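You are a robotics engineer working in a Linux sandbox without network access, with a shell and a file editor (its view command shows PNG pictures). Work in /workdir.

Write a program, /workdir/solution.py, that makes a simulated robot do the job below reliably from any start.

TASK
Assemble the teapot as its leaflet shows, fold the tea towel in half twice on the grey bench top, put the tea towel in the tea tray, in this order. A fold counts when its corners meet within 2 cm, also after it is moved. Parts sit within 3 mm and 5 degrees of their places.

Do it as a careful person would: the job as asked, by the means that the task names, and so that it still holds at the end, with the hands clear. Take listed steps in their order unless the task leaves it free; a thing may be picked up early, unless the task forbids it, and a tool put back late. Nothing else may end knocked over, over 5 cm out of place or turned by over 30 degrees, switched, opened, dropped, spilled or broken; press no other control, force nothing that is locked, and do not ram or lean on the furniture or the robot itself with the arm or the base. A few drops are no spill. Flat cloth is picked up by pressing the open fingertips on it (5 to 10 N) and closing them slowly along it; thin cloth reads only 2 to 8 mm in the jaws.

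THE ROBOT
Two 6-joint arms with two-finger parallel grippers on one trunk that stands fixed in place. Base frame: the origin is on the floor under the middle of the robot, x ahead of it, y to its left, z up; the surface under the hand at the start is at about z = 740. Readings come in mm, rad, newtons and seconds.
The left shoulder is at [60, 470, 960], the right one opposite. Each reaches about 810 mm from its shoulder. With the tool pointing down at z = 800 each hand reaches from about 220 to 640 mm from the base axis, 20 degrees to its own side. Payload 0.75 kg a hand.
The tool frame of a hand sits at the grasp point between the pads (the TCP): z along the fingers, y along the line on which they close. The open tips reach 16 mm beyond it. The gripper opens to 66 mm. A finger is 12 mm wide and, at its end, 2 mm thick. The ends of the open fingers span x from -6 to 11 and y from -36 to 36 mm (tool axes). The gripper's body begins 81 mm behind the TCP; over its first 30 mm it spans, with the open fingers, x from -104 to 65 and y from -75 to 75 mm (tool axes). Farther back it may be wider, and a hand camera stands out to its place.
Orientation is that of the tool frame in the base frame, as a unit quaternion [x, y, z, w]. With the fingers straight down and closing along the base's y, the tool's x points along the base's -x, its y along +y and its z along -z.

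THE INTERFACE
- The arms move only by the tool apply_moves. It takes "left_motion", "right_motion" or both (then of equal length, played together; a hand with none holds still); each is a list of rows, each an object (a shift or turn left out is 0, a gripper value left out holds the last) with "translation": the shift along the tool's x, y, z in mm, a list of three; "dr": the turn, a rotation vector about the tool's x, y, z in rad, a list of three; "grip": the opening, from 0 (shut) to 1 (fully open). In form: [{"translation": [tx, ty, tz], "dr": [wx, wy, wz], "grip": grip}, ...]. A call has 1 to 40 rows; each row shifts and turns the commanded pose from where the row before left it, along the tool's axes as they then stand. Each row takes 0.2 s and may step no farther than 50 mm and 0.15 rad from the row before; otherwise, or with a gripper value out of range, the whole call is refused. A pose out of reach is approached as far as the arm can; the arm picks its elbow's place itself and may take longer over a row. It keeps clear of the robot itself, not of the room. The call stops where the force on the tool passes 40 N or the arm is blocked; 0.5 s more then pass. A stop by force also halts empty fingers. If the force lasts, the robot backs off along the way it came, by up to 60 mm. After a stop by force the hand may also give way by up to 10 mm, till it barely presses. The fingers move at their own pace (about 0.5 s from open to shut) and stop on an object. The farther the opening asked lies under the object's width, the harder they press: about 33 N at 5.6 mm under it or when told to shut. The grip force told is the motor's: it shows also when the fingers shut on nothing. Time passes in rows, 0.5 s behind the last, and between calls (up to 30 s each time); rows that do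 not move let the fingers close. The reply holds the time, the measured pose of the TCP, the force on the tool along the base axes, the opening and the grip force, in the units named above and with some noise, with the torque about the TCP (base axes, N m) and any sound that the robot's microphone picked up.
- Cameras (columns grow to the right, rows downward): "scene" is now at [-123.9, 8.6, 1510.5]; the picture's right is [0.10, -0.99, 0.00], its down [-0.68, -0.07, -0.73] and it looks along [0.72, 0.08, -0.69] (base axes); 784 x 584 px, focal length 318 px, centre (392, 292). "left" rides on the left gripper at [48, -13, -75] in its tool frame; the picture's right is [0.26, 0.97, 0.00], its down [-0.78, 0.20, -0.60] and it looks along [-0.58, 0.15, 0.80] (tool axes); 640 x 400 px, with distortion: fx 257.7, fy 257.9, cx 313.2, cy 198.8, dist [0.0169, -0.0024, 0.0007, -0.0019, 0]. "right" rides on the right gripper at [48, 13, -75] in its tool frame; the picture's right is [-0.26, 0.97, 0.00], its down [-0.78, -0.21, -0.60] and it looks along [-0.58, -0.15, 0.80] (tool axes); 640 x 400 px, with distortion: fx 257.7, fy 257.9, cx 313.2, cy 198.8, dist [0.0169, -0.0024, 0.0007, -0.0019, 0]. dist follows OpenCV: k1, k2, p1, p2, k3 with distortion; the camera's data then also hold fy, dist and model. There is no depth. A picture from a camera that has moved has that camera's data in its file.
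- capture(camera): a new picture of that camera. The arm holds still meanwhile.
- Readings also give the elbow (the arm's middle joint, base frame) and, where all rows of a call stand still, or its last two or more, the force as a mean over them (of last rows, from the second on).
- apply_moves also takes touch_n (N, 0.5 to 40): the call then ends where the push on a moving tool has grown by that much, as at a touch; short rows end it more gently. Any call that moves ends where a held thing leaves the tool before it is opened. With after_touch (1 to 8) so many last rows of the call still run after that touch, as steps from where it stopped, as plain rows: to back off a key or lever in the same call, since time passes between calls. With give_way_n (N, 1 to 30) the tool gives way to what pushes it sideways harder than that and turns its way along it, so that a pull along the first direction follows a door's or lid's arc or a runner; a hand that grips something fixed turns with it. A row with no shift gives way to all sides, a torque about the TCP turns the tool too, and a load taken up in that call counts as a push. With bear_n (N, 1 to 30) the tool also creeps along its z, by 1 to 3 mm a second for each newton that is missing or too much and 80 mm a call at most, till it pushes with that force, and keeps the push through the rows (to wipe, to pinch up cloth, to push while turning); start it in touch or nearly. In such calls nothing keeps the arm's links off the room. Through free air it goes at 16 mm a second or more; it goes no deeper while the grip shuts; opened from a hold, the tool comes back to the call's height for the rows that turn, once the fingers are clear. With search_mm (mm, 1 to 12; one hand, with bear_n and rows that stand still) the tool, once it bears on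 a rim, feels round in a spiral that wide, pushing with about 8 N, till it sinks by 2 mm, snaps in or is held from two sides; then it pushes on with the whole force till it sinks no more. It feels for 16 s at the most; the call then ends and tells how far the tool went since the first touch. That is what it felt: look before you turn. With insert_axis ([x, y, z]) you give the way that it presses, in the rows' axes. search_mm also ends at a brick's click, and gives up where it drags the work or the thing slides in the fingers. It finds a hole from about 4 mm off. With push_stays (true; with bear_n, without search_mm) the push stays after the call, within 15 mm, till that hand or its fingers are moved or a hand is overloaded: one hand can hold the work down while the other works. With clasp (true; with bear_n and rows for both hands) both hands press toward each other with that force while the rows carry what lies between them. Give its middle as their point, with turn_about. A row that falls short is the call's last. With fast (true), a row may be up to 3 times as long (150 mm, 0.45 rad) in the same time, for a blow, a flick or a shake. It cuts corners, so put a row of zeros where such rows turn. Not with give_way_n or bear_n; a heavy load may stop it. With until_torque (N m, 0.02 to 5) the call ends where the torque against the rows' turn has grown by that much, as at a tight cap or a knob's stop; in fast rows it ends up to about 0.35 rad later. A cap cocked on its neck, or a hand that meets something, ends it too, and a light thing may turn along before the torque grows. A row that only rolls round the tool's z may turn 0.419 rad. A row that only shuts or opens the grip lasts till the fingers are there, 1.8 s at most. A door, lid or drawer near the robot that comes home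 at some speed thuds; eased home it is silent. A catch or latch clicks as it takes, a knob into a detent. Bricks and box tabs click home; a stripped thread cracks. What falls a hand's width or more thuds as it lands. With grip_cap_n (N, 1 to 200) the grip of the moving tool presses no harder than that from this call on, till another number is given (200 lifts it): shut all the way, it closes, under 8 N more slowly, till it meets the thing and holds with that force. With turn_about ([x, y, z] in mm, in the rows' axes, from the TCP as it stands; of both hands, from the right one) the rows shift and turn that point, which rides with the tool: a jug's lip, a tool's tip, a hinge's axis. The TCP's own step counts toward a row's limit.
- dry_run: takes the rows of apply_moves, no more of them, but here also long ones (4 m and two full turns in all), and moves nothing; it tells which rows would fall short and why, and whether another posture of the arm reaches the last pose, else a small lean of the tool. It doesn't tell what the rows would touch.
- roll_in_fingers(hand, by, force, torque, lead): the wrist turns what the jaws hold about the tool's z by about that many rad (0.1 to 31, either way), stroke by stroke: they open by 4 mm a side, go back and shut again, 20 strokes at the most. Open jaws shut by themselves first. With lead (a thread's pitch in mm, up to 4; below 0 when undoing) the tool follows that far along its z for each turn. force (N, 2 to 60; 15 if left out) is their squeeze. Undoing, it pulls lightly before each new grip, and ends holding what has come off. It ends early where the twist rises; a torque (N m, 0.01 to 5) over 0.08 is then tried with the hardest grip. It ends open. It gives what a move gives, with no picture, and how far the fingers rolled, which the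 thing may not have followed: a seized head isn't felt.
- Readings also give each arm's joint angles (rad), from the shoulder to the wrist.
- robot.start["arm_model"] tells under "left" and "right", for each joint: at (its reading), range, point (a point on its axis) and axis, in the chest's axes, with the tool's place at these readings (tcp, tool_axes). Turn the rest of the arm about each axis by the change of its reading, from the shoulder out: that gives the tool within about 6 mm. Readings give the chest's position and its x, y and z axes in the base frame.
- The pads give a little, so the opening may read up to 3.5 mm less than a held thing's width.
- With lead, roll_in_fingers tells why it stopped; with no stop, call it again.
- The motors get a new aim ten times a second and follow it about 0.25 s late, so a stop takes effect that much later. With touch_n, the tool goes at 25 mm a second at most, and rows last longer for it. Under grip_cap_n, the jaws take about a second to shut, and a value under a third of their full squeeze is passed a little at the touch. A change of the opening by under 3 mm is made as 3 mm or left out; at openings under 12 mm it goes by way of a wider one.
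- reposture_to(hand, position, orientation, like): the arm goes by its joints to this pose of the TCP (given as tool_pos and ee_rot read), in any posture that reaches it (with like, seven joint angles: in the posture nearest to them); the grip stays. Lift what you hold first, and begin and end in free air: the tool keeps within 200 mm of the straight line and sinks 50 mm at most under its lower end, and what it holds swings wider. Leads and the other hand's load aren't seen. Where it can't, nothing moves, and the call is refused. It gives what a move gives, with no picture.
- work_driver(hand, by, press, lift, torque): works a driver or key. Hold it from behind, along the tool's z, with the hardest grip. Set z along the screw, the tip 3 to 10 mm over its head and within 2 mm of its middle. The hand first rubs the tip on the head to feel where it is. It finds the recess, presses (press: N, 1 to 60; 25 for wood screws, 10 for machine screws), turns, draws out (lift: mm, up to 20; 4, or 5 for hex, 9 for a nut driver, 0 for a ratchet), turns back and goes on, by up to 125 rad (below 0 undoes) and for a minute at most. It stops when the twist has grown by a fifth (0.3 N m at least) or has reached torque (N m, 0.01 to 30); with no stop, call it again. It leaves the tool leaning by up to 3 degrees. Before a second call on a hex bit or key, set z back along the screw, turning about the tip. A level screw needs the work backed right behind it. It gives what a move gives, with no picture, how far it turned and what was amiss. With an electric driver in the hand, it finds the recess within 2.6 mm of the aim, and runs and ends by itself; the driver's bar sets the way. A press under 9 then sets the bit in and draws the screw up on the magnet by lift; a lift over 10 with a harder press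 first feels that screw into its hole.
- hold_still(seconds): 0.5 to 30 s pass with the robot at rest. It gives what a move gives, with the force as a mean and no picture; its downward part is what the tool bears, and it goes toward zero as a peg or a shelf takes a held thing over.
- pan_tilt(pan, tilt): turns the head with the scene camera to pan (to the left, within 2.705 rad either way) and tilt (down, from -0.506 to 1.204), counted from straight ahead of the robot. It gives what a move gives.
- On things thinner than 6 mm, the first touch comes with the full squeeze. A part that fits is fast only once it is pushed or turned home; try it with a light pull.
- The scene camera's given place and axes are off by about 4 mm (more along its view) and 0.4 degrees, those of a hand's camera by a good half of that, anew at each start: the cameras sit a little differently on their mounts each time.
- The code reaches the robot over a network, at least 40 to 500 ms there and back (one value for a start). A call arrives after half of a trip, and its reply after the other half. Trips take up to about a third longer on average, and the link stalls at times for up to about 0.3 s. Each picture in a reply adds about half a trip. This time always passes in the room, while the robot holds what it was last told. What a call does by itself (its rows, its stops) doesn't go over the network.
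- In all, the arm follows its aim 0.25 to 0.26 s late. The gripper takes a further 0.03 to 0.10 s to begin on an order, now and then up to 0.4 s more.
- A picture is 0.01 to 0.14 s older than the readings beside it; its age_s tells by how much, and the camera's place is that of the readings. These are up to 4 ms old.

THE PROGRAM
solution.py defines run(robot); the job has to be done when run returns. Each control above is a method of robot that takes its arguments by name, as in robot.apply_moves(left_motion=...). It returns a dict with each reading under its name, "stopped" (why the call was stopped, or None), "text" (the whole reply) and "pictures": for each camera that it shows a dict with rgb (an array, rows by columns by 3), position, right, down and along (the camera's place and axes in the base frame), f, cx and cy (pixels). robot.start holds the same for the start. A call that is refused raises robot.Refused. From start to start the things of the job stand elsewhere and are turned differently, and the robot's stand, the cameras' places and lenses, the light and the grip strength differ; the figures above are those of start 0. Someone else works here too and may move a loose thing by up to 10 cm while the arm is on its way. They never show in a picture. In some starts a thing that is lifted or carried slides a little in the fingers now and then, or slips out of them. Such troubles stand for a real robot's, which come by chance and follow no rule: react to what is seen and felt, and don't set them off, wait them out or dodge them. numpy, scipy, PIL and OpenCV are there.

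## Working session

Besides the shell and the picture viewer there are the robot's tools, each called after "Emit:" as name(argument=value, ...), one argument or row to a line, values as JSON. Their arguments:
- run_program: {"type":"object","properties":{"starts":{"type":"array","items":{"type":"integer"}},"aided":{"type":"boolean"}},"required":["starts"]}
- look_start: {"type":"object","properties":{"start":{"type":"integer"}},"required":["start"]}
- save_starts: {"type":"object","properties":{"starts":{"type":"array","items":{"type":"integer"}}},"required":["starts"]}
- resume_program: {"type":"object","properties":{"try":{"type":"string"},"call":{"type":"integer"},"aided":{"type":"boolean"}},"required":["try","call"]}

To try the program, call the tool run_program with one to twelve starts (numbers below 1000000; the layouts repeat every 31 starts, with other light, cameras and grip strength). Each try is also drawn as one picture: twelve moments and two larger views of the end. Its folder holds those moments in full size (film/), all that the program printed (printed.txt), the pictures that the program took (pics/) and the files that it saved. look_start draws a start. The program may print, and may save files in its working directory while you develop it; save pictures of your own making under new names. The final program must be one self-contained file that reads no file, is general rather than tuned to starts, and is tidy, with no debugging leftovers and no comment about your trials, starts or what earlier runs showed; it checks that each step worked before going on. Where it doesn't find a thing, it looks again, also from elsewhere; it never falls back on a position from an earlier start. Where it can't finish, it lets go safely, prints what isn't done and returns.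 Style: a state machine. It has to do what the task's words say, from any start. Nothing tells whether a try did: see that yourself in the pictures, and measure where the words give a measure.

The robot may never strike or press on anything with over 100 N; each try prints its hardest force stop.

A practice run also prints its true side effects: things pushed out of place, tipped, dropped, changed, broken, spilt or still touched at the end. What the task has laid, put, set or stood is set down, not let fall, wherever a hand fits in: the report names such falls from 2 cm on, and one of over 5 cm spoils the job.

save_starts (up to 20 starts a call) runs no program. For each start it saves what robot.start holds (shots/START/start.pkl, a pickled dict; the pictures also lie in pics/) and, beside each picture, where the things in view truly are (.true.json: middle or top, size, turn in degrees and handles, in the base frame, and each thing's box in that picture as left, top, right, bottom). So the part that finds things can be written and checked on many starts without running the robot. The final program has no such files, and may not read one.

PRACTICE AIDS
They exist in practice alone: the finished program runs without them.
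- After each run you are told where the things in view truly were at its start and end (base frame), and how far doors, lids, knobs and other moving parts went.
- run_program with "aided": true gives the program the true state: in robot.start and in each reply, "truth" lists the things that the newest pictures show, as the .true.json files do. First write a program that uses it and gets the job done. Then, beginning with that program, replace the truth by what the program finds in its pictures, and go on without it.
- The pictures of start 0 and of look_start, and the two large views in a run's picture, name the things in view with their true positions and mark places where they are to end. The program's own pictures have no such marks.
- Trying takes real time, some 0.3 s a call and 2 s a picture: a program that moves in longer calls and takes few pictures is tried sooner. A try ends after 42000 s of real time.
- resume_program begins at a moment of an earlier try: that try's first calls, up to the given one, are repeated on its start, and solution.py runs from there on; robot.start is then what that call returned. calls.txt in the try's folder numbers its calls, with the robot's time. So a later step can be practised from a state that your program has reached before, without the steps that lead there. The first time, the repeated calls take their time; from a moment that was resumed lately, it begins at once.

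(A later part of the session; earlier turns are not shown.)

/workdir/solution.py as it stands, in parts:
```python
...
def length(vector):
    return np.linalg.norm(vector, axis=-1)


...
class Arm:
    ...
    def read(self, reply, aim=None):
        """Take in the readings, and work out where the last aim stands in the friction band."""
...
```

```bash
cd /workdir && cat src/90_job.py && cat src/75_assembly.py
```

```text
# ---------------------------------------------------------------- the job

class Job:
    """The state machine. Each state does one step, checks it and returns the next state."""

    STEPS = "assemble the teapot", "fold the tea towel", "fold it again", "put it in the tea tray"
    TRIES = 8           # so many failures without progress end the job
    PATIENCE = 60       # and so do so many states

    def __init__(self, robot):
        self.worker = worker = Worker(robot)
        self.assembly = Assembly(worker)
        self.first_fold, self.second_fold, self.tow = FirstFold(worker), SecondFold(worker), Tow(worker)
        self.towel = self.goal = None
        self.to_do = list(self.STEPS)
        self.failures = self.slides = self.idle = 0
        self.on_failure = self.survey

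    def run(self):
        state = self.survey
        while state:
            dbg("STATE", state.__name__); dbg_job(self, state)  #DBG
            self.idle += 1
            if self.idle > self.PATIENCE:
                state = self.give_up
            try:
                state = state()
            except Exception as failure:    # A refused call or a fit that breaks down is a failed step too.
                print(f"{state.__name__}: {failure}")
                dbg("FAILED", failure, "" if isinstance(failure, StepFailed) else __import__("traceback").format_exc())  #DBG
                state = None if state == self.give_up else self.again(self.on_failure)
        print("Not done: " + "; ".join(self.to_do) if self.to_do else "All done.")

    def again(self, state):
        """The state for another try, as long as tries are left."""
        self.failures += 1
        return state if self.failures < self.TRIES else self.give_up

    def note_progress(self):
        self.failures = self.slides = self.idle = 0

    def reached(self, steps_left):
        """Note that the job has got this far."""
        if steps_left < len(self.to_do):
            del self.to_do[:len(self.to_do) - steps_left]
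            self.note_progress()

    def overview(self):
        return self.worker.overview(max(self.failures - 1, 0))

    def survey(self):
        self.worker.survey(self.failures % 3)
        self.note_progress()
        self.on_failure = self.look_for_parts
        return self.look_for_parts

    def look_for_parts(self):
        assembly = self.assembly
        if assembly.holding():
            assembly.put_back()
        elif assembly.over_seat():
            assembly.release(assembly.seat)
            return self.check_part
        assembly.hold = None
        assembly.look_around(self.overview())
        return self.go_to_part

    def go_to_part(self):
        self.assembly.plan()
        if not self.assembly.approach():
            return self.again(self.go_to_part)
        return self.next_part if self.assembly.check_seat() else self.pick_part

    def pick_part(self):
        self.assembly.pick()
        return self.seat_part if self.assembly.goal is None else self.hand_over

    def hand_over(self):
        self.assembly.set_down()
        return self.go_to_part

    def seat_part(self):
        for radius in (1.5, 3.0):
            self.assembly.carry()
            if self.assembly.insert(radius):
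                return self.check_part
        raise StepFailed(f"the {self.assembly.part.name} does not go into its seat")

    def check_part(self):
        self.assembly.find_part(14)
        return self.next_part if self.assembly.check_seat() else self.again(self.go_to_part)

    def next_part(self):
        self.note_progress()
        if len(self.assembly.built) < len(PARTS):
            return self.go_to_part
        self.reached(3)
        self.on_failure = self.let_go_of_towel
        return self.look_at_towel

    def look_at_towel(self):
        """See what shape the towel is in and where it lies, and choose the step that follows from that."""
        scene = self.overview()
        dbg_snap(self.worker, "scene", "see")  #DBG
        with suppress(StepFailed):
            self.assembly.find_stack(scene)
        self.towel = towel = find_towel(scene, self.worker.bench, self.towel.angle if self.towel else -np.pi / 2)
        if towel.size == FLAT:
            self.goal, near, step = self.first_fold.free_place(towel), 8, self.fold_once
        elif towel.size == STRIP:
            self.reached(2)
            self.goal, near, step = self.second_fold.place(), 18, self.take_end
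        elif towel.middle[2] < TRAY_FLOOR:
            self.reached(1)
            self.goal, near, step = self.tow.place(), 25, self.put_in_tray
        elif not self.tow.is_home(towel):
            self.goal, near, step = self.tow.berth, 0, self.give_up
        else:
            self.reached(0)
            return self.check_result
        return step if towel.is_near(self.goal, near, near / 2 * DEG) or self.slides >= 4 else self.slide_towel

    def slide_towel(self):
        self.slides += 1
        self.towel = self.tow.slide(self.towel, self.goal)
        return self.look_at_towel

    def fold_once(self):
        self.towel = self.first_fold.run(self.towel)
        return self.look_at_towel

    def take_end(self):
        self.second_fold.take(self.towel)
        return self.fold_again

    def fold_again(self):
        self.towel = self.second_fold.lay()
        return self.look_at_towel

    def put_in_tray(self):
        self.towel = self.tow.run(self.towel)
        return self.look_at_towel

    def check_result(self):
        """See that the folds have come through the move, and that the teapot still stands complete."""
        flaws = ["fold the tea towel so that its corners meet"] if self.towel.splay > 20 else []
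        self.to_do, self.on_failure = [self.STEPS[0], *flaws], self.check_result
        self.assembly.check_complete(self.overview())
        self.to_do = flaws

    def let_go_of_towel(self):
        self.slides = 0
        self.tow.let_go()
        return self.look_at_towel

    def give_up(self):
        if self.assembly.holding():
            self.assembly.put_back()
        if self.towel:
            self.tow.let_go()
        self.worker.park(*self.worker.arms)


def run(robot):
    return dbg_run(robot)  #DBG
    Job(robot).run()
# ---------------------------------------------------------------- assembling the teapot

class Assembly:
    """Puts the teapot together on its base, part by part."""

    def __init__(self, worker):
        self.worker, self.bench = worker, worker.bench
        self.built = [BASE]
        self.part = DISH            # the part in hand, or about to be taken
        self.arm = None             # the arm that handles it
        self.axes = None            # the tool's axes for taking it and for putting it down
        self.seen = None            # the last sighting of it from close by
        self.hold = None            # its foot and axes in the tool frame
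        self.goal = None            # where it is to stand, unless that is its seat

    @property
    def builder(self):
        return self.worker.nearer_arm(self.bench.feet[BASE])

    @property
    def seat(self):
        fit = FITS[self.part]
        # The play in the seat is used to keep the stack over the middle of the base.
        socket, base = self.bench.feet[fit.socket if fit.socket in self.built else BASE], self.bench.feet[BASE]
        off = at_height(socket - base, 0)
        return at_height(socket - off * min(1.1 / (length(off) + 1e-6), 1), base[2] + fit.seat)

    @property
    def landmark(self):
        """The part by which the stack is best recognised."""
        return [part for part in self.built if part.radius > 40][-1]

    def sighting(self, view, part, reach, screens=None):
        poses = self.bench.poses
        return Sighting(view, part, poses[part], {**poses, **(screens or {})}).search(reach)

    def shift_stack(self, foot):
        shift = at_height(foot - self.bench.feet[self.landmark], 0)
        self.bench.feet.update({part: self.bench.feet[part] + shift for part in self.built})

    def look_for(self, scene, part):
        """The part as the scene camera shows it: near its last place, or else anywhere on the bench."""
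        seen = self.sighting(scene, part, 3).refine()
        if seen.merit < GOOD_MATCH:
            seen = self.bench.scan(scene, part, self.bench.feet[part][2] if part in self.built else BENCH)
        dbg("around", part.name, seen.merit, seen.foot, seen.tilt / DEG, bearing(seen.axes[:, 2]) / DEG, dbg_true(part))  #DBG
        if seen.merit < GOOD_MATCH:
            raise StepFailed(f"the {part.name} is not to be seen")
        return seen

    def find_stack(self, scene):
        foot = self.look_for(scene, self.landmark).foot
        if length(foot - self.bench.feet[self.landmark]) > 7:
            self.shift_stack(foot)
        self.bench.handle = handle_bearing(scene, self.bench.feet[TEAPOT])

    def note_standing(self, seen):
        if seen.part is self.part and length(seen.foot - self.seat) < 20:
            self.bench.note(seen.part, self.seat, UPRIGHT)
        else:
            seen = Sighting(seen.view, seen.part, (self.bench.on_top(seen.foot), UPRIGHT)).search(3).refine()
            self.bench.note(seen.part, seen.foot, seen.axes)

    def find_fallen(self, scene):
        """Find the strainer, the one part that is tall enough to tip over and roll away."""
        spot = self.bench.find_stray(scene, self.worker.first_scene, STRAINER)
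        seen = likeliest(scene, STRAINER, [(pose, 1) for pose in fallen_poses(spot, 24)], 5, 40, self.bench.poses)
        dbg("fallen", seen.merit, seen.foot, seen.tilt / DEG, bearing(seen.axes[:, 2]) / DEG, dbg_true(STRAINER))  #DBG
        if seen.merit < FAIR_MATCH:
            raise StepFailed("the strainer is not to be seen")
        self.bench.note(STRAINER, seen.foot, seen.axes)

    def find_hidden(self, part):
        """Look with the hands' cameras where the part was, and where the teapot hides the bench from the head."""
        worker, feet, found = self.worker, self.bench.feet, []

        def plausible(seen):
            return seen.merit > 0.5 and seen.distance < 560 and all(
                length((seen.foot - foot)[:2]) > part.radius + other.radius - 8
                for other, foot in feet.items() if other is not part)

        worker.grip(worker.arms, MAX_OPENING)
        for spot in (feet[part], feet[TEAPOT] + 130 * direction(bearing(feet[TEAPOT]))):
            arm = worker.nearer_arm(spot)
            for picture, joints in worker.survey_pictures(arm, [at_height(spot, BENCH)], 35 * DEG):
                found.append(self.bench.scan(View(picture, arm, joints), part))
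        dbg("hidden", part.name, [(round(s.merit, 2), s.foot, plausible(s)) for s in found], dbg_true(part))  #DBG
        if not any(map(plausible, found)):
            raise StepFailed(f"the {part.name} is not to be seen")
        self.note_standing(max(filter(plausible, found), key=lambda seen: seen.merit))

    def find_loose(self, scene, part):
        """Find a part that stands in sight, has fallen over or is hidden."""
        with suppress(StepFailed):
            return self.note_standing(self.look_for(scene, part))
        if part is STRAINER:
            with suppress(StepFailed):
                return self.find_fallen(scene)
        return self.find_hidden(part)

    def look_around(self, scene):
        """Find the stack and the loose parts anew, beginning with what may hide the others."""
        if TEAPOT not in self.built:
            self.find_loose(scene, TEAPOT)
        self.find_stack(scene)
        for part in (RING, DISH, TEALIGHT, LID, STRAINER):
            if part not in self.built:
                self.find_loose(scene, part)

    def check_complete(self, scene):
        self.find_stack(scene)
        if length(self.look_for(scene, LID).foot - self.bench.feet[LID]) > 12:
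            raise StepFailed("the lid is not on the teapot")

    def holds(self, arm, start, end, onto):
        """The cost and the tool axes at both ends for taking the part from one place to another."""
        part, bench = self.part, self.bench
        around, beside = bench.obstacles(part, *(onto if start[2] > BENCH + 4 else [])), bench.obstacles(part, *onto)
        best = np.inf, None, None
        for lean in LEANS:
            if 2 * lean / DEG > best[0]:
                break
            across = bench.handle + np.array([90, -90]) * DEG if part is TEAPOT else None
            cost, pick = best_hold(arm, part, start, lean, around, across)
            if pick is not None:
                # With handle and spout in line with the robot, the teapot leaves most room beside it.
                favourite = -arm.sign * 90 * DEG if part is TEAPOT else None
                more, place = best_hold(arm, part, end, lean, beside, favourite=favourite)
                if cost + more < best[0]:
                    best = cost + more, pick, place
        return best

    def hemmed_in(self, part):
        """Whether the teapot, once it stands on the warmer, would leave the hand little room at this part."""
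        foot, base = self.bench.feet[part], self.bench.feet[BASE]
        teapot = [base + FITS[TEAPOT].seat * UP + surface(TEAPOT, handle) for handle in (0, np.pi)]
        obstacles = np.concatenate([self.bench.obstacles(part, TEAPOT), *teapot])
        return length(foot - base) < 220 and all(best_hold(self.builder, part, foot, lean, obstacles)[0] > 35
                                                 for lean in LEANS)

    def handy_spots(self):
        """Free spots for the part, those that suit the builder first."""
        spots = [spot for spot in self.bench.open_spots(80, self.part)
                 if abs(spot[1]) < 250 and length(spot - self.bench.feet[BASE]) > 230]
        return sorted(spots, key=lambda spot: abs(length((spot - self.builder.shoulder)[:2]) - 520) + 0.1 * spot[0])

    def plan(self):
        """Choose the part, the arm and the hold: straight to the seat, or else to a spot that suits the builder."""
        due = PARTS[len(self.built)]
        self.part = next(filter(self.hemmed_in, (STRAINER, LID)), due) if due is TEAPOT else due
        if self.part in self.bench.fallen:
            return self.plan_righting()
        self.arm, self.goal, foot, cost = self.builder, None, self.bench.feet[self.part], np.inf
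        if self.part is due:
            cost, *self.axes = self.holds(self.arm, foot, self.seat, self.built)
            if cost < 100 or length(foot - self.seat) < 20 and cost < np.inf:
                return
        giver = self.worker.nearer_arm(foot)
        for spot in self.handy_spots():
            first, *axes = self.holds(giver, foot, spot, [])
            if first < cost and self.holds(self.builder, spot, self.seat, self.built)[0] < min(cost, 120):
                self.arm, self.goal, self.axes = giver, spot, axes
                return
        if cost == np.inf:
            raise StepFailed(f"no hand can take the {self.part.name} to its place")

    def plan_righting(self):
        """Choose a hold on the fallen strainer that leans toward its foot, so that a turn of the wrist stands it up.

        Where there is none, the strainer is first laid down on a better spot.
        """
        pose, obstacles, holds = self.bench.poses[STRAINER], self.bench.obstacles(STRAINER), []
        for arm, way, lean, roll in product(self.worker.arms, (1, -1), np.arange(-45, 61, 5) * DEG,
                                            np.arange(-40, 41, 20) * DEG):
            pick = rot(roll * pose[1][:, 2]) @ tool_axes(bearing(-way * pose[1][:, 2]), way * lean)
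            cost = hold_cost(arm, STRAINER, collar_grasp(pose, pick), obstacles) + 100 * (lean < 0)
            if cost < np.inf:
                holds.append((cost + (abs(lean - FALLEN / 2) + abs(roll)) / DEG, arm, pick, way, lean))
        holds.sort(key=lambda hold: hold[0])
        for (_, arm, pick, way, lean), spot in product(holds, self.handy_spots()[:25]):
            turn = np.clip(lean + 45 * DEG, 60 * DEG, FALLEN) if lean >= 0 else 0
            for aside in (0, 30, -30, 60, -60, 90, -90) if turn or way > 0 else (135, -135, 105, -105, 75, -75):
                place = tool_axes(bearing(spot - arm.shoulder) + aside * DEG, way * (lean - turn))
                landing = on_edge(spot, place @ pick.T @ pose[1])
                if hold_cost(arm, STRAINER, collar_grasp(landing, place), obstacles) < 20:
                    self.arm, self.goal, self.axes = arm, spot, [pick, place]
                    return
        raise StepFailed("no hand can stand the strainer up")

    def unseated_poses(self):
        """The ways in which the part may rest on the rim of its seat: level, or with one side sunk in."""
        depth = min(FITS[self.part].depth, 9)
        angle = depth / (2 * self.part.section[1, 0])
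        return [(self.seat + depth * UP, UPRIGHT),
                *((self.seat + depth / 2 * UP, rot(angle * direction(k * 45 * DEG))) for k in range(8))]

    def wedged_poses(self):
        """The ways in which the strainer may stick aslant in the teapot's mouth."""
        return [(self.seat + 46 * UP - 4 * direction(angle), rot(20 * DEG * direction(angle + 90 * DEG)))
                for angle in np.arange(0, 360, 15) * DEG]

    def find_part(self, reach):
        """The part as the hand's camera sees it, where it should be."""
        (foot, axes), view = self.bench.poses[self.part], self.worker.hand_view(self.arm)
        middle, guesses = foot + self.part.height / 2 * axes[:, 2], [((foot, UPRIGHT), 1)]
        on_stack = length((foot - self.seat)[:2]) < 20
        if self.part in self.bench.fallen:
            spot = self.bench.on_top(middle)
            guesses = [(pose, 1) for pose in ((spot, UPRIGHT), *fallen_poses(spot, 60))]
        elif on_stack:
            guesses = [((self.seat, UPRIGHT), 1)] + [(pose, 0.9) for pose in self.unseated_poses()]
        seen = likeliest(view, self.part, guesses, reach, 25, self.bench.poses)
        if on_stack and self.part is STRAINER and seen.merit < 0.5:
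            guesses = [(pose, 1) for pose in self.wedged_poses()]
            wedged = likeliest(view, STRAINER, guesses, reach, 25, self.bench.poses).refine(5, 5 * DEG)
            seen = max(seen, wedged, key=lambda each: each.merit)
        dbg("seen", self.part.name, seen.merit, seen.foot, seen.tilt / DEG, bearing(seen.axes[:, 2]) / DEG, dbg_true(self.part))  #DBG
        if seen.merit < (FAIR_MATCH if length(seen.middle - middle) < 8 else GOOD_MATCH):
            raise StepFailed(f"the {self.part.name} is not where it was")
        self.bench.note(self.part, seen.foot, seen.axes)
        self.seen = seen

    def holding(self):
        return self.hold is not None and self.arm.opening > max(FITS[self.part].width - 6, 1.0)

    def over_seat(self):
        """Whether the hand is where a part that left it would have dropped onto its seat."""
        point, axes = self.arm.pose
        return self.hold is not None and length((point + axes @ self.hold[0] - self.seat)[:2]) < 15

    def check_hold(self, slides=(2.5, 5, 8), swings=(-6, 6, -13, 13)):
        """See that the part is in the fingers, and how far it has slid or swung in them."""
        if not self.holding():
            raise StepFailed(f"the {self.part.name} is not in the fingers")
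        view = self.worker.hand_view(self.arm)
        seen, axes = as_held(view, self.part, self.hold, slides, swings), view.tool[1]
        dbg("hold", self.part.name, self.arm.opening, seen.merit, seen.foot, seen.tilt / DEG, (seen.foot - view.tool[0]) @ axes - self.hold[0], dbg_true(self.part))  #DBG
        if seen.merit > FAIR_MATCH:
            self.hold = (seen.foot - view.tool[0]) @ axes, axes.T @ seen.axes
        return seen

    def approach(self):
        """Look at the part from close by; returns whether it lies the way that the hold was planned for."""
        worker, arm, part = self.worker, self.arm, self.part
        dbg("plan", part.name, arm.side, self.goal, [(round(bearing(-a[:, 0]) / DEG), round(np.arcsin(-a[2, 0]) / DEG)) for a in self.axes])  #DBG
        worker.park(*(other for other in worker.arms if other is not arm))
        worker.grip([arm], MAX_OPENING, grip_cap_n=FITS[part].squeeze)
        pose = self.bench.poses[part]
        worker.travel(arm, vantage(self.grasp(pose)))
        self.find_part(30)
        return length(self.seen.axes[:, 2] - pose[1][:, 2]) < (8 if part in self.bench.fallen else 30) * DEG

    def grasp(self, pose):
        """The hand's pose on the part in this pose. The fingertips stay above the rim of the seat."""
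        fit, (foot, axes) = FITS[self.part], pose
        if self.part in self.bench.fallen:
            return collar_grasp(pose, self.axes[0])
        if length((foot - self.seat)[:2]) < 20:
            foot = at_height(foot, max(foot[2], self.seat[2] + fit.depth + 1.5 - fit.tips))
        return grasp_pose(self.arm, self.part, foot + fit.tips * (axes[:, 2] - UP), self.axes[0])

    def pick(self):
        worker, arm, seen, fit = self.worker, self.arm, self.seen, FITS[self.part]
        grasp = self.grasp((seen.foot, seen.axes))
        worker.grip([arm], fit.gap)
        clear = raised(grasp, self.part.height - fit.tips + 5)
        worker.move(arm, raised(clear, 18), raised(clear, 8), step=12)
        worker.settle(arm, clear, 1.5, 4)
        worker.settle(arm, grasp, 1.2, 4)
        worker.grip([arm], *np.linspace(fit.gap, fit.width, 4)[1:], 0, grip_cap_n=fit.squeeze)
        point, axes = arm.pose
        foot, axis = (seen.foot - point) @ axes, seen.axes[:, 2] @ axes
        squared = rot(np.cross(axis, unit(axis * [1, 0, 1])))   # The jaws centre the part and square it up.
        self.hold = np.array([foot[0], -arm.sign * fit.aside, foot[2]]), squared @ axes.T @ seen.axes
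        worker.shift(arm, (14 + fit.depth * (seen.foot[2] > BENCH + 4)) * UP, step=6)
        self.check_hold()

    def holding_at(self, foot):
        """The pose that has the held part upright on this point; the fallen strainer rocks upright by itself."""
        axes = self.axes[1]
        if self.part in self.bench.fallen:
            foot = on_edge(foot, axes @ self.hold[1])[0]
        else:
            axes = rot(np.cross(axes @ self.hold[1][:, 2], UP)) @ axes
        return foot - axes @ self.hold[0], axes

    def carry_to(self, pose):
        load = self.hold[0] + surface(self.part, self.bench.handle) @ self.hold[1].T
        self.worker.travel(self.arm, pose, self.part, load, step=20)

    def carry(self):
        """Take the part over its seat, and see on the way whether the stack still stands where it did."""
        arm, fit = self.arm, FITS[self.part]
        above = raised(self.holding_at(self.seat), fit.depth + 20)
        back, aside = unit(at_height(above[1][:, 0], 0)), above[1][:, 1]
        obstacles = self.bench.obstacles(self.part)
        shifts = [30 * back + 30 * UP, 150 * back, 110 * aside + 40 * UP, -110 * aside + 40 * UP, 200 * back + 80 * UP]
        for shift in shifts[self.part is TEAPOT:]:
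            pose = above[0] + shift, above[1]
            if arm.reaches(pose) and room(arm, pose, arm.opening, obstacles) > 15:
                self.carry_to(pose)
                held = self.check_hold()
                seen = self.sighting(held.view, self.landmark, 30, {self.part: (held.foot, held.axes)}).refine()
                dbg("stack?", seen.merit, seen.share, seen.foot - self.bench.feet[self.landmark])  #DBG
                if seen.merit > 0.35:
                    if length(seen.foot - self.bench.feet[self.landmark]) > 3.5 or fit.socket is BASE:
                        self.shift_stack(seen.foot)
                    self.carry_to(raised(self.holding_at(self.seat), fit.depth + 20))
                    return
        raise StepFailed(f"the {self.landmark.name} is not where it was")

    def release(self, foot):
        worker, arm, fit = self.worker, self.arm, FITS[self.part]
        with suppress(StepFailed):      # Fingers that open against the rim of the seat are already off the part.
            worker.grip([arm], fit.width + 4, min(fit.width + 14, MAX_OPENING))
        self.bench.note(self.part, foot, arm.pose[1] @ self.hold[1])
        self.hold = None
        if self.part is TEAPOT:
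            self.bench.handle += bearing(self.axes[1][:, 0]) - bearing(self.axes[0][:, 0])
        point, axes = arm.pose
        worker.shift(arm, 25 * UP, step=6)
        worker.grip([arm], MAX_OPENING)
        worker.move(arm, vantage((point + fit.aside * (0.5 * UP - arm.sign * axes[:, 1]), axes)))

    def set_down(self):
        """Stand the part on the spot from which it is to be taken anew."""
        self.carry_to(raised(self.holding_at(self.goal), 18))
        self.check_hold()
        with suppress(StepFailed):      # A stop this low means that the part already rests on something.
            self.worker.move(self.arm, self.holding_at(self.goal), step=4)
        self.release(self.goal)

    def put_back(self):
        """Stand the held part on the free spot that is nearest to where it came from."""
        bench, lean = self.bench, np.arcsin(-self.axes[1][2, 0])
        headings = [bearing(-self.axes[0][:, 0])] if self.part is TEAPOT else None
        spots = bench.open_spots(self.part.radius + 40, self.part)
        for spot in sorted(spots, key=lambda spot: length(spot - bench.feet[self.part])):
            axes = best_hold(self.arm, self.part, spot, lean, bench.obstacles(self.part), headings)[1]
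            if axes is not None:
                self.goal, self.axes[1] = spot, axes
                return self.set_down()
        raise StepFailed(f"there is no spot to put the {self.part.name} down")

    def enter(self, foot, height, radius):
        """Lower the part to a height over this point; if it rests on the rim, circle until it finds the mouth.

        Returns how much too high it has stayed.
        """
        worker, arm = self.worker, self.arm
        point, axes = inside = raised(self.holding_at(foot), height)
        worker.settle(arm, raised(inside, FITS[self.part].depth + 3 - height), 1.0, 5)
        worker.move(arm, inside, step=2)
        dbg("lowered", arm.pose[0] - point, height, arm.force)  #DBG
        if arm.pose[0][2] > point[2] + 2:
            worker.follow({arm: [(point + radius * min(4 - 4 * t, 1) * direction(6 * np.pi * t), axes)
                                 for t in np.linspace(0, 1, 22)]})
            dbg("circled", arm.pose[0] - point, arm.force)  #DBG
        return arm.pose[0][2] - point[2]

    def insert(self, radius):
        """Lower the part into its seat as far as the fingers may follow; returns whether it was let go there."""
        worker, arm, fit = self.worker, self.arm, FITS[self.part]
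        held = self.check_hold(swings=())   # The rim below could be taken for the foot of a part that has swung.
        home, cocked = self.holding_at(self.seat), False
        lowest = max(self.seat[2] + fit.depth + 0.5 - tips_of(home)[2] + 6 * abs(home[1][2, 0]), 0)
        if self.part is STRAINER:
            # The teapot's mouth has no lead-in, and where the foot catches on it the strainer swings in the fingers.
            teapot = self.sighting(held.view, TEAPOT, 8, {STRAINER: (held.foot, held.axes)}).refine()
            dbg("mouth", teapot.merit, teapot.foot - self.seat)  #DBG
            mouth = at_height(teapot.foot, self.seat[2]) if teapot.merit > GOOD_MATCH else self.seat
            excess = self.enter(mouth, fit.depth - 7, radius)
            cocked = self.check_hold((), np.outer((-1, 1), np.arange(3, 22, 3)).ravel()).tilt > 5 * DEG
            entered = excess < 2.5 and not cocked
            if entered:
                worker.settle(arm, raised(home, fit.depth - 18), 4, 4)
                worker.settle(arm, raised(home, lowest), 4, 5)
        else:
            entered = self.enter(self.seat, lowest, radius) < (2.5 if radius < 2 else 14 - lowest)
        if entered:
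            self.release(self.seat)
        else:
            worker.move(arm, raised(home, fit.depth + 20), step=4)
        if cocked:
            raise StepFailed("the strainer has swung in the fingers")
        return entered

    def check_seat(self):
        """Whether the part was seen to sit level in its seat; if so, it counts as built."""
        part, seen = self.part, self.seen
        if seen.merit < GOOD_MATCH or length(seen.foot - self.seat) > 20:
            return False
        if self.landmark is BASE:
            base = self.sighting(seen.view, BASE, 8).refine()
            if base.merit > GOOD_MATCH:
                self.shift_stack(base.foot)
        dbg("SEATED", part.name, seen.merit, seen.foot - self.seat, seen.tilt / DEG, dbg_true(part), dbg_true(FITS[part].socket))  #DBG
        if seen.tilt > 2.5 * DEG or abs(seen.foot[2] - self.seat[2]) > 2 or length(seen.foot - self.seat) > 5:
            return False
        self.bench.feet[part] = at_height(seen.foot, self.seat[2])
        self.built.append(part)
        return True
```

```bash
cd /workdir && cat src/70_worker.py && cat dev/mock.py
```

```text
# ---------------------------------------------------------------- looking and getting about

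OVER_ALL = TEAPOT.height + 30   # At this height the fingers clear every loose part, wherever it has been put.


class Worker(Rig):
    """The robot with its cameras and what it knows of the bench."""

    def __init__(self, robot):
        super().__init__(robot)
        self.bench = Bench()
        self.scene_error = np.zeros(6)
        self.first_scene = None

    def nearer_arm(self, point):
        return min(self.arms, key=lambda arm: length(arm.shoulder - point))

    def picture(self, camera):
        return self.robot.capture(camera=camera)["pictures"][camera]

    def hand_view(self, arm):
        return dbg_view(self.picture(arm.side), arm)  #DBG
        return View(self.picture(arm.side), arm)

    def overview(self, attempt=0):
        """The bench in the scene camera, with the hands out of the way and the head turned anew at each attempt."""
        self.park(*self.arms)
        self.robot.pan_tilt(pan=(0.05, 0.35, -0.15)[attempt % 3], tilt=0.88)
        view = View(self.picture("scene"))
        view.correct(self.scene_error)
        self.bench.read_flat_things(view)
        return view

    def travel(self, arm, goal, part=None, load=None, step=35.0):
        others = [hand_points(other.pose, other.opening) for other in self.arms if other is not arm]
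        self.follow({arm: route(arm, goal, np.concatenate([self.bench.obstacles(part), *others]), load, step)})

    def park(self, *arms):
        """Take the hands up, back toward their shoulders, and aside."""
        ways = {}
        for arm in arms:
            if not arm.parked:
                point = arm.pose[0]
                out = at_height(point - arm.shoulder, 0)
                high = at_height(arm.shoulder + unit(out) * min(length(out), 430), max(point[2], 1030))
                ways[arm] = [raised(arm.pose, np.clip(1000 - point[2], 0, 120)),
                             *((spot, arm.facing(spot)) for spot in (high, arm.rest))]
        if ways:
            self.together(*in_step(ways), step=40)

    def survey_pictures(self, arm, targets, swing):
        """Pictures of each target from two sides, with the joint angles at which they were taken."""
        shots = []
        for index, target in enumerate(targets):
            for side, best in ((1, 25), (-1, 50))[::(-1) ** index]:
                heading = bearing(target - arm.shoulder) + side * swing
                for slant in sorted(range(10, 70, 5), key=lambda slant: abs(slant - best - 1)):
                    axes = tool_axes(heading, min(slant - 25, 25) * DEG)
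                    eye = at_height(target, 1010) - direction(heading) * (1010 - target[2]) * np.tan(slant * DEG)
                    pose = eye - axes @ arm.mount[0], axes
                    ahead = (eye - arm.shoulder) @ direction(bearing(target - arm.shoulder))
                    if ahead > 160 and arm.reaches(pose) and room(arm, pose, MAX_OPENING, self.bench.obstacles()) > 40:
                        self.travel(arm, pose)
                        shots.append((self.picture(arm.side), arm.joints))
                        break
        self.park(arm)
        return shots

    def feel_bench(self, arm):
        """Touch down lightly at spots far apart; returns the joint angles and the height at each."""
        obstacles = self.bench.obstacles()
        poses = [tips_at(spot, arm.facing(spot)) for spot in self.bench.open_spots(60)]
        poses = [pose for pose in poses if arm.reaches(raised(pose, OVER_ALL)) and arm.reaches(pose)
                 and room(arm, pose, MAX_OPENING, obstacles) > 20]
        touches, visited = [], [arm.shoulder * [1, 2, 1]]
        for _ in range(min(4, len(poses))):
            pose = max(poses, key=lambda pose: length(pose[0] - visited).min())
            self.travel(arm, raised(pose, OVER_ALL))
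            self.move(arm, raised(pose, 5), step=5)
            self.press([arm], 8)
            dbg("touch", arm.side, tips_of(pose), tips_of(arm.pose) - tips_of(pose), arm.force)  #DBG
            touches.append((arm, arm.joints, tips_of(pose)[2]))
            visited.append(pose[0])
            self.move(arm, raised(pose, 30), raised(pose, OVER_ALL), step=10)
        self.park(arm)
        return touches

    def survey(self, attempt):
        """Find everything, and calibrate both arms on the parts."""
        self.grip(self.arms, MAX_OPENING)
        bench, scene = self.bench, self.overview(attempt)
        if any(outline is None for outline in (bench.towel, bench.tray, bench.leaflet)):
            raise StepFailed("the tea towel, the tea tray or the leaflet is not to be seen")
        found = [bench.scan(scene, part) for part in PARTS]
        missing = [s.part.name for s in found if s.merit < GOOD_MATCH]
        if missing:
            raise StepFailed("not to be seen: " + ", ".join(missing))
        bench.feet = {s.part: s.foot for s in found}
        bench.handle = handle_bearing(scene, bench.feet[TEAPOT])
        views = []
        for arm in self.arms:
            targets = sorted(bench.feet.values(), key=lambda foot: length(foot - arm.shoulder))[:3 + attempt]
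            shots = self.survey_pictures(arm, targets, (35 - 20 * attempt) * DEG)
            if len(shots) < 3:
                raise StepFailed(f"too few places for the {arm.side} hand to look from")
            calibrate_mount(arm, [picture for picture, _ in shots])
            views += [View(picture, arm, joints) for picture, joints in shots]
        calibration = Calibration(self.arms, scene, found)
        calibration.add_views(views)
        for arm in self.arms:
            calibration.touches += self.feel_bench(arm)
        calibration.adjust()
        dbg("cal", [(a.offset / DEG, a.shoulder - a.given_shoulder, rotvec(a.stand) / DEG) for a in self.arms], np.array([tips_of(a.forward(q + a.offset))[2] - z for a, q, z in calibration.touches]))  #DBG
        bench.feet, self.scene_error, self.first_scene = calibration.feet, scene.error, scene
        bench.read_flat_things(scene)
        dbg("handle", bench.handle / DEG - 360, [(p.name, f[:2]) for p, f in bench.feet.items()])  #DBG


# the towel states on a kinematic stand-in: least room to the teapot / others by state
from plan_2 import *
import collections
LINE={}
class M(Worker):
    def __init__(self,b):
        self.left,self.right=self.arms=Arm('left'),Arm('right');self.bench=b;self.log=collections.defaultdict(lambda:999);self.state=''
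        for a in self.arms:
            p=np.array([230,660*a.sign,1060.]);a.joints=a.inverse((p,a.facing(p)))
        self.pot=np.concatenate([b.feet[p]+surface(p,b.handle) for p in PARTS]);self.rest=b.obstacles(*PARTS)
    def note(self,k,v):
        f=sys._getframe(2)
        while f.f_code.co_name in('follow','move','together','shift','settle','travel','stroke'): f=f.f_back
        k=(f.f_code.co_qualname,k)
        if v<self.log[k]: self.log[k]=v;LINE[k]=f.f_lineno
    def follow(self,paths,opening=None):
        for poses in zip(*paths.values()):
            for a,p in zip(paths,poses):
                a.joints=a.inverse(p);self.note(a.side[0]+'pot',room(a,p,a.opening,self.pot)-10);self.note(a.side[0]+'rest',room(a,p,a.opening,self.rest))
                self.note(a.side[0]+'elbow',a.joints[2]/DEG-10)
            L,R=self.arms
            if length(L.pose[0]-R.pose[0])<330: self.note('hands',room(L,L.pose,L.opening,hand_points(R.pose,R.opening))+3)
        if opening:
            for a in paths: a.opening=opening
    def press(self,*a): pass
    def stroke(self,shifts,openings):
        for a in shifts: a.opening=max(openings[-1],2.5)
        self.follow({a:[(a.pose[0]+s,a.pose[1])] for a,s in shifts.items()})
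    def grip(self,arms,*o,**k):
        for a in arms: a.opening=max(o[-1],2.5)
    def hand_view(self,arm): return View(PIC[arm.side],arm)
PIC=pickle.load(open('shots/0/start.pkl','rb'))['pictures']
sol.dbg_snap=lambda *a:None;sol.dbg=lambda *a:None
OFF=np.array([0,0,0.])
sol.FirstFold.check_even=lambda *a:None
sol.find_corner=lambda view,cloth,al,ac,*a,**k:cloth.shifted(rot_z(cloth.angle)@([-7,-2,0] if cloth.size==STRIP and ac<0 else OFF if cloth.size==PACKET and al>0 else [0,0,0]))
def job(s,h):
    b=mkw(s,h).bench;w=M(b);c=b.towel;t=Cloth(at_height(c.mean(0),741),bearing(c[0]+c[1]-c[2]-c[3]),FLAT);out=[]
    f,g,tow=FirstFold(w),SecondFold(w),Tow(w)
    def to(t,goal,near):
        n=0
        while not t.is_near(goal,near,near/2*DEG) and n<4: t=tow.slide(t,goal);w.park(*w.arms);n+=1
        out.append(n);return t
    try:
        t=to(t,f.free_place(t),8);t=f.run(t);w.park(*w.arms)
        t=to(t,g.place(),18);out.append(f'{g.places[1].middle[:2]}{g.places[1].angle/DEG:.0f}');g.take(t);t=g.lay();w.park(*w.arms)
        t=to(t,tow.place(),25);tow.run(t);w.park(*w.arms)
    except StepFailed as e: out.append(str(e).upper())
    print(s,*out,*[f'{k[0].split(".")[-1] if "run" not in k[0] else k[0][:3]}{LINE[k]}:{k[1]}={v+10*(k[1][1:] in("pot","elbow"))-3*(k[1]=="hands"):.0f}' for k,v in w.log.items() if v<10],flush=True)
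if __name__=='__main__':
    OFF[:2]=eval(sys.argv[3]) if len(sys.argv)>3 else 0
    for s in eval(sys.argv[1]): job(s,float(sys.argv[2]))
```

```bash
cd /workdir && python - <<'E'
p='src/75_assembly.py'
s=open(p).read()
old='''        point, axes = self.arm.pose
        return self.hold is not None and length((point + axes @ self.hold[0] - self.seat)[:2]) < 15
'''
new='''        if self.hold is None:
            return False
        point, axes = self.arm.pose
        return length((point + axes @ self.hold[0] - self.seat)[:2]) < 15
'''
assert s.count(old)==1
open(p,'w').write(s.replace(old,new))
E
python build.py final && python dev/lint.py; awk 'length>120' solution.py; grep -n -i "dbg\|truth" solution.py; diff dev/final_106.py solution.py
```

```text
undefined set()
once []
attrs set()
529c529
<                 [(0, 0), (24.4, 0), (24.4, 55.7), (29, 55.7), (29, 66), (28, 67), (22.4, 67), (21, 65.5), (21, 3),
---
>                 [(0, 0), (24.5, 0), (24.5, 55), (29, 55), (29, 65.9), (27.9, 67), (23.5, 67), (22, 65.4), (22, 3),
531c531
<                 [4, 7], [(24.4, 25, STEEL), (21, 50, BLACK), (29, 61, STEEL)])
---
>                 [4, 7], [(24.5, 25, STEEL), (21.5, 50, BLACK), (29, 61, STEEL)])
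1004a1005,1007
> OVER_ALL = TEAPOT.height + 30   # At this height the fingers clear every loose part, wherever it has been put.
> 
> 
1071c1074
<         poses = [pose for pose in poses if arm.reaches(raised(pose, 60)) and arm.reaches(pose)
---
>         poses = [pose for pose in poses if arm.reaches(raised(pose, OVER_ALL)) and arm.reaches(pose)
1076c1079
<             self.travel(arm, raised(pose, 30))
---
>             self.travel(arm, raised(pose, OVER_ALL))
1081c1084
<             self.move(arm, raised(pose, 30), step=10)
---
>             self.move(arm, raised(pose, 30), raised(pose, OVER_ALL), step=10)
1128d1130
<         self.mouth = None           # the middle of its seat, as seen in one picture with the part
1307a1310,1314
>     def wedged_poses(self):
>         """The ways in which the strainer may stick aslant in the teapot's mouth."""
>         return [(self.seat + 46 * UP - 4 * direction(angle), rot(20 * DEG * direction(angle + 90 * DEG)))
>                 for angle in np.arange(0, 360, 15) * DEG]
> 
1311a1319
>         on_stack = length((foot - self.seat)[:2]) < 20
1315c1323
<         elif length((foot - self.seat)[:2]) < 20:
---
>         elif on_stack:
1317a1326,1329
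>         if on_stack and self.part is STRAINER and seen.merit < 0.5:
>             guesses = [(pose, 1) for pose in self.wedged_poses()]
>             wedged = likeliest(view, STRAINER, guesses, reach, 25, self.bench.poses).refine(5, 5 * DEG)
>             seen = max(seen, wedged, key=lambda each: each.merit)
1327a1340,1341
>         if self.hold is None:
>             return False
1329c1343
<         return self.hold is not None and length((point + axes @ self.hold[0] - self.seat)[:2]) < 15
---
>         return length((point + axes @ self.hold[0] - self.seat)[:2]) < 15
1405d1418
<                     self.mouth = at_height(seen.foot, self.seat[2])
1460c1473
<         self.check_hold(swings=())      # The rim below could be taken for the foot of a part that has swung.
---
>         held = self.check_hold(swings=())   # The rim below could be taken for the foot of a part that has swung.
1465c1478,1480
<             excess = self.enter(self.mouth, fit.depth - 7, radius)
---
>             teapot = self.sighting(held.view, TEAPOT, 8, {STRAINER: (held.foot, held.axes)}).refine()
>             mouth = at_height(teapot.foot, self.seat[2]) if teapot.merit > GOOD_MATCH else self.seat
>             excess = self.enter(mouth, fit.depth - 7, radius)
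1484c1499
<         if length(seen.foot - self.seat) > 20:
---
>         if seen.merit < GOOD_MATCH or length(seen.foot - self.seat) > 20:
2036,2037c2051,2052
<     WAY = ((64, -35, 30, 85), (70, 90, 30, 92), (40, 122, 30, 105),
<            (-15, 117, 28, 127), (-54, 92, 22, 144), (-79, 65, 8, 153))
---
>     WAY = ((64, -35, 30, 85), (70, 90, 30, 92), (44, 124, 30, 105),
>            (-8, 120, 28, 127), (-46, 94, 22, 144), (-70, 65, 8, 153))
2046c2061
<         return min(inset(self.bench.tray, packet.corner(*corner)) for corner in SQUARE[:, :2]) > 4
---
>         return min(inset(self.bench.tray, packet.corner(*corner)) for corner in SQUARE[:, :2]) > 6
2136c2151
<         return self.go_to_part
---
>         return self.look_for_parts
```

Emit:
run_program(
  starts=[1070],
)

```text
start 1070: the program ran to its end; ended at 1065 s after 478 calls; force stops 0; side effects: none; picture: runs/115_start1070/film.png
truly, at the start (base frame, mm): teapot warmer base middle [522.0, 301.0, 746.0], turned -57.0 degrees; candle dish middle [621.0, -113.0, 746.0], turned -37.0 degrees; tealight middle [668.0, -352.0, 748.0], turned 43.0 degrees; warmer ring middle [605.0, 514.0, 762.0], turned -173.0 degrees; enamel teapot middle [309.0, 396.0, 786.0], turned -87.0 degrees; tea strainer middle [479.0, 461.0, 773.0], turned 159.0 degrees; teapot lid middle [595.0, -461.0, 756.0], turned 149.0 degrees; tea towel middle [391.0, -21.0, 741.0], its own corners [[244.0, -226.0, 741.0], [525.0, -227.0, 741.0], [531.0, 175.0, 741.0], [250.0, 176.0, 743.0]], 100% lying open; grey bench top top [550.0, 0.0, 740.0], turned -90.0 degrees; tray top [334.0, -352.0, 746.0], turned -98.0 degrees; tea tray middle [334.0, -352.0, 749.0], turned -98.0 degrees
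truly, at the end (base frame, mm): teapot warmer base middle [523.0, 303.0, 746.0], turned -57.0 degrees; warmer ring middle [523.0, 304.0, 768.0], turned 161.0 degrees; enamel teapot middle [523.0, 304.0, 831.0], turned -180.0 degrees; tea strainer middle [523.0, 305.0, 855.0], turned 139.0 degrees; teapot lid middle [524.0, 305.0, 897.0], turned -111.0 degrees; tea towel middle [333.0, -353.0, 750.0], its own corners [[256.0, -265.0, 748.0], [261.0, -264.0, 747.0], [258.0, -266.0, 751.0], [258.0, -263.0, 749.0]], 27% lying open; grey bench top top [550.0, 0.0, 740.0], turned -90.0 degrees; tray top [334.0, -352.0, 746.0], turned -98.0 degrees
All done.
```

```bash
cd /workdir && rm -rf dev/src_114 dev/final_114.py && cp -r src dev/src_116 && cp solution.py dev/final_116.py
```

```text
(no output)
```

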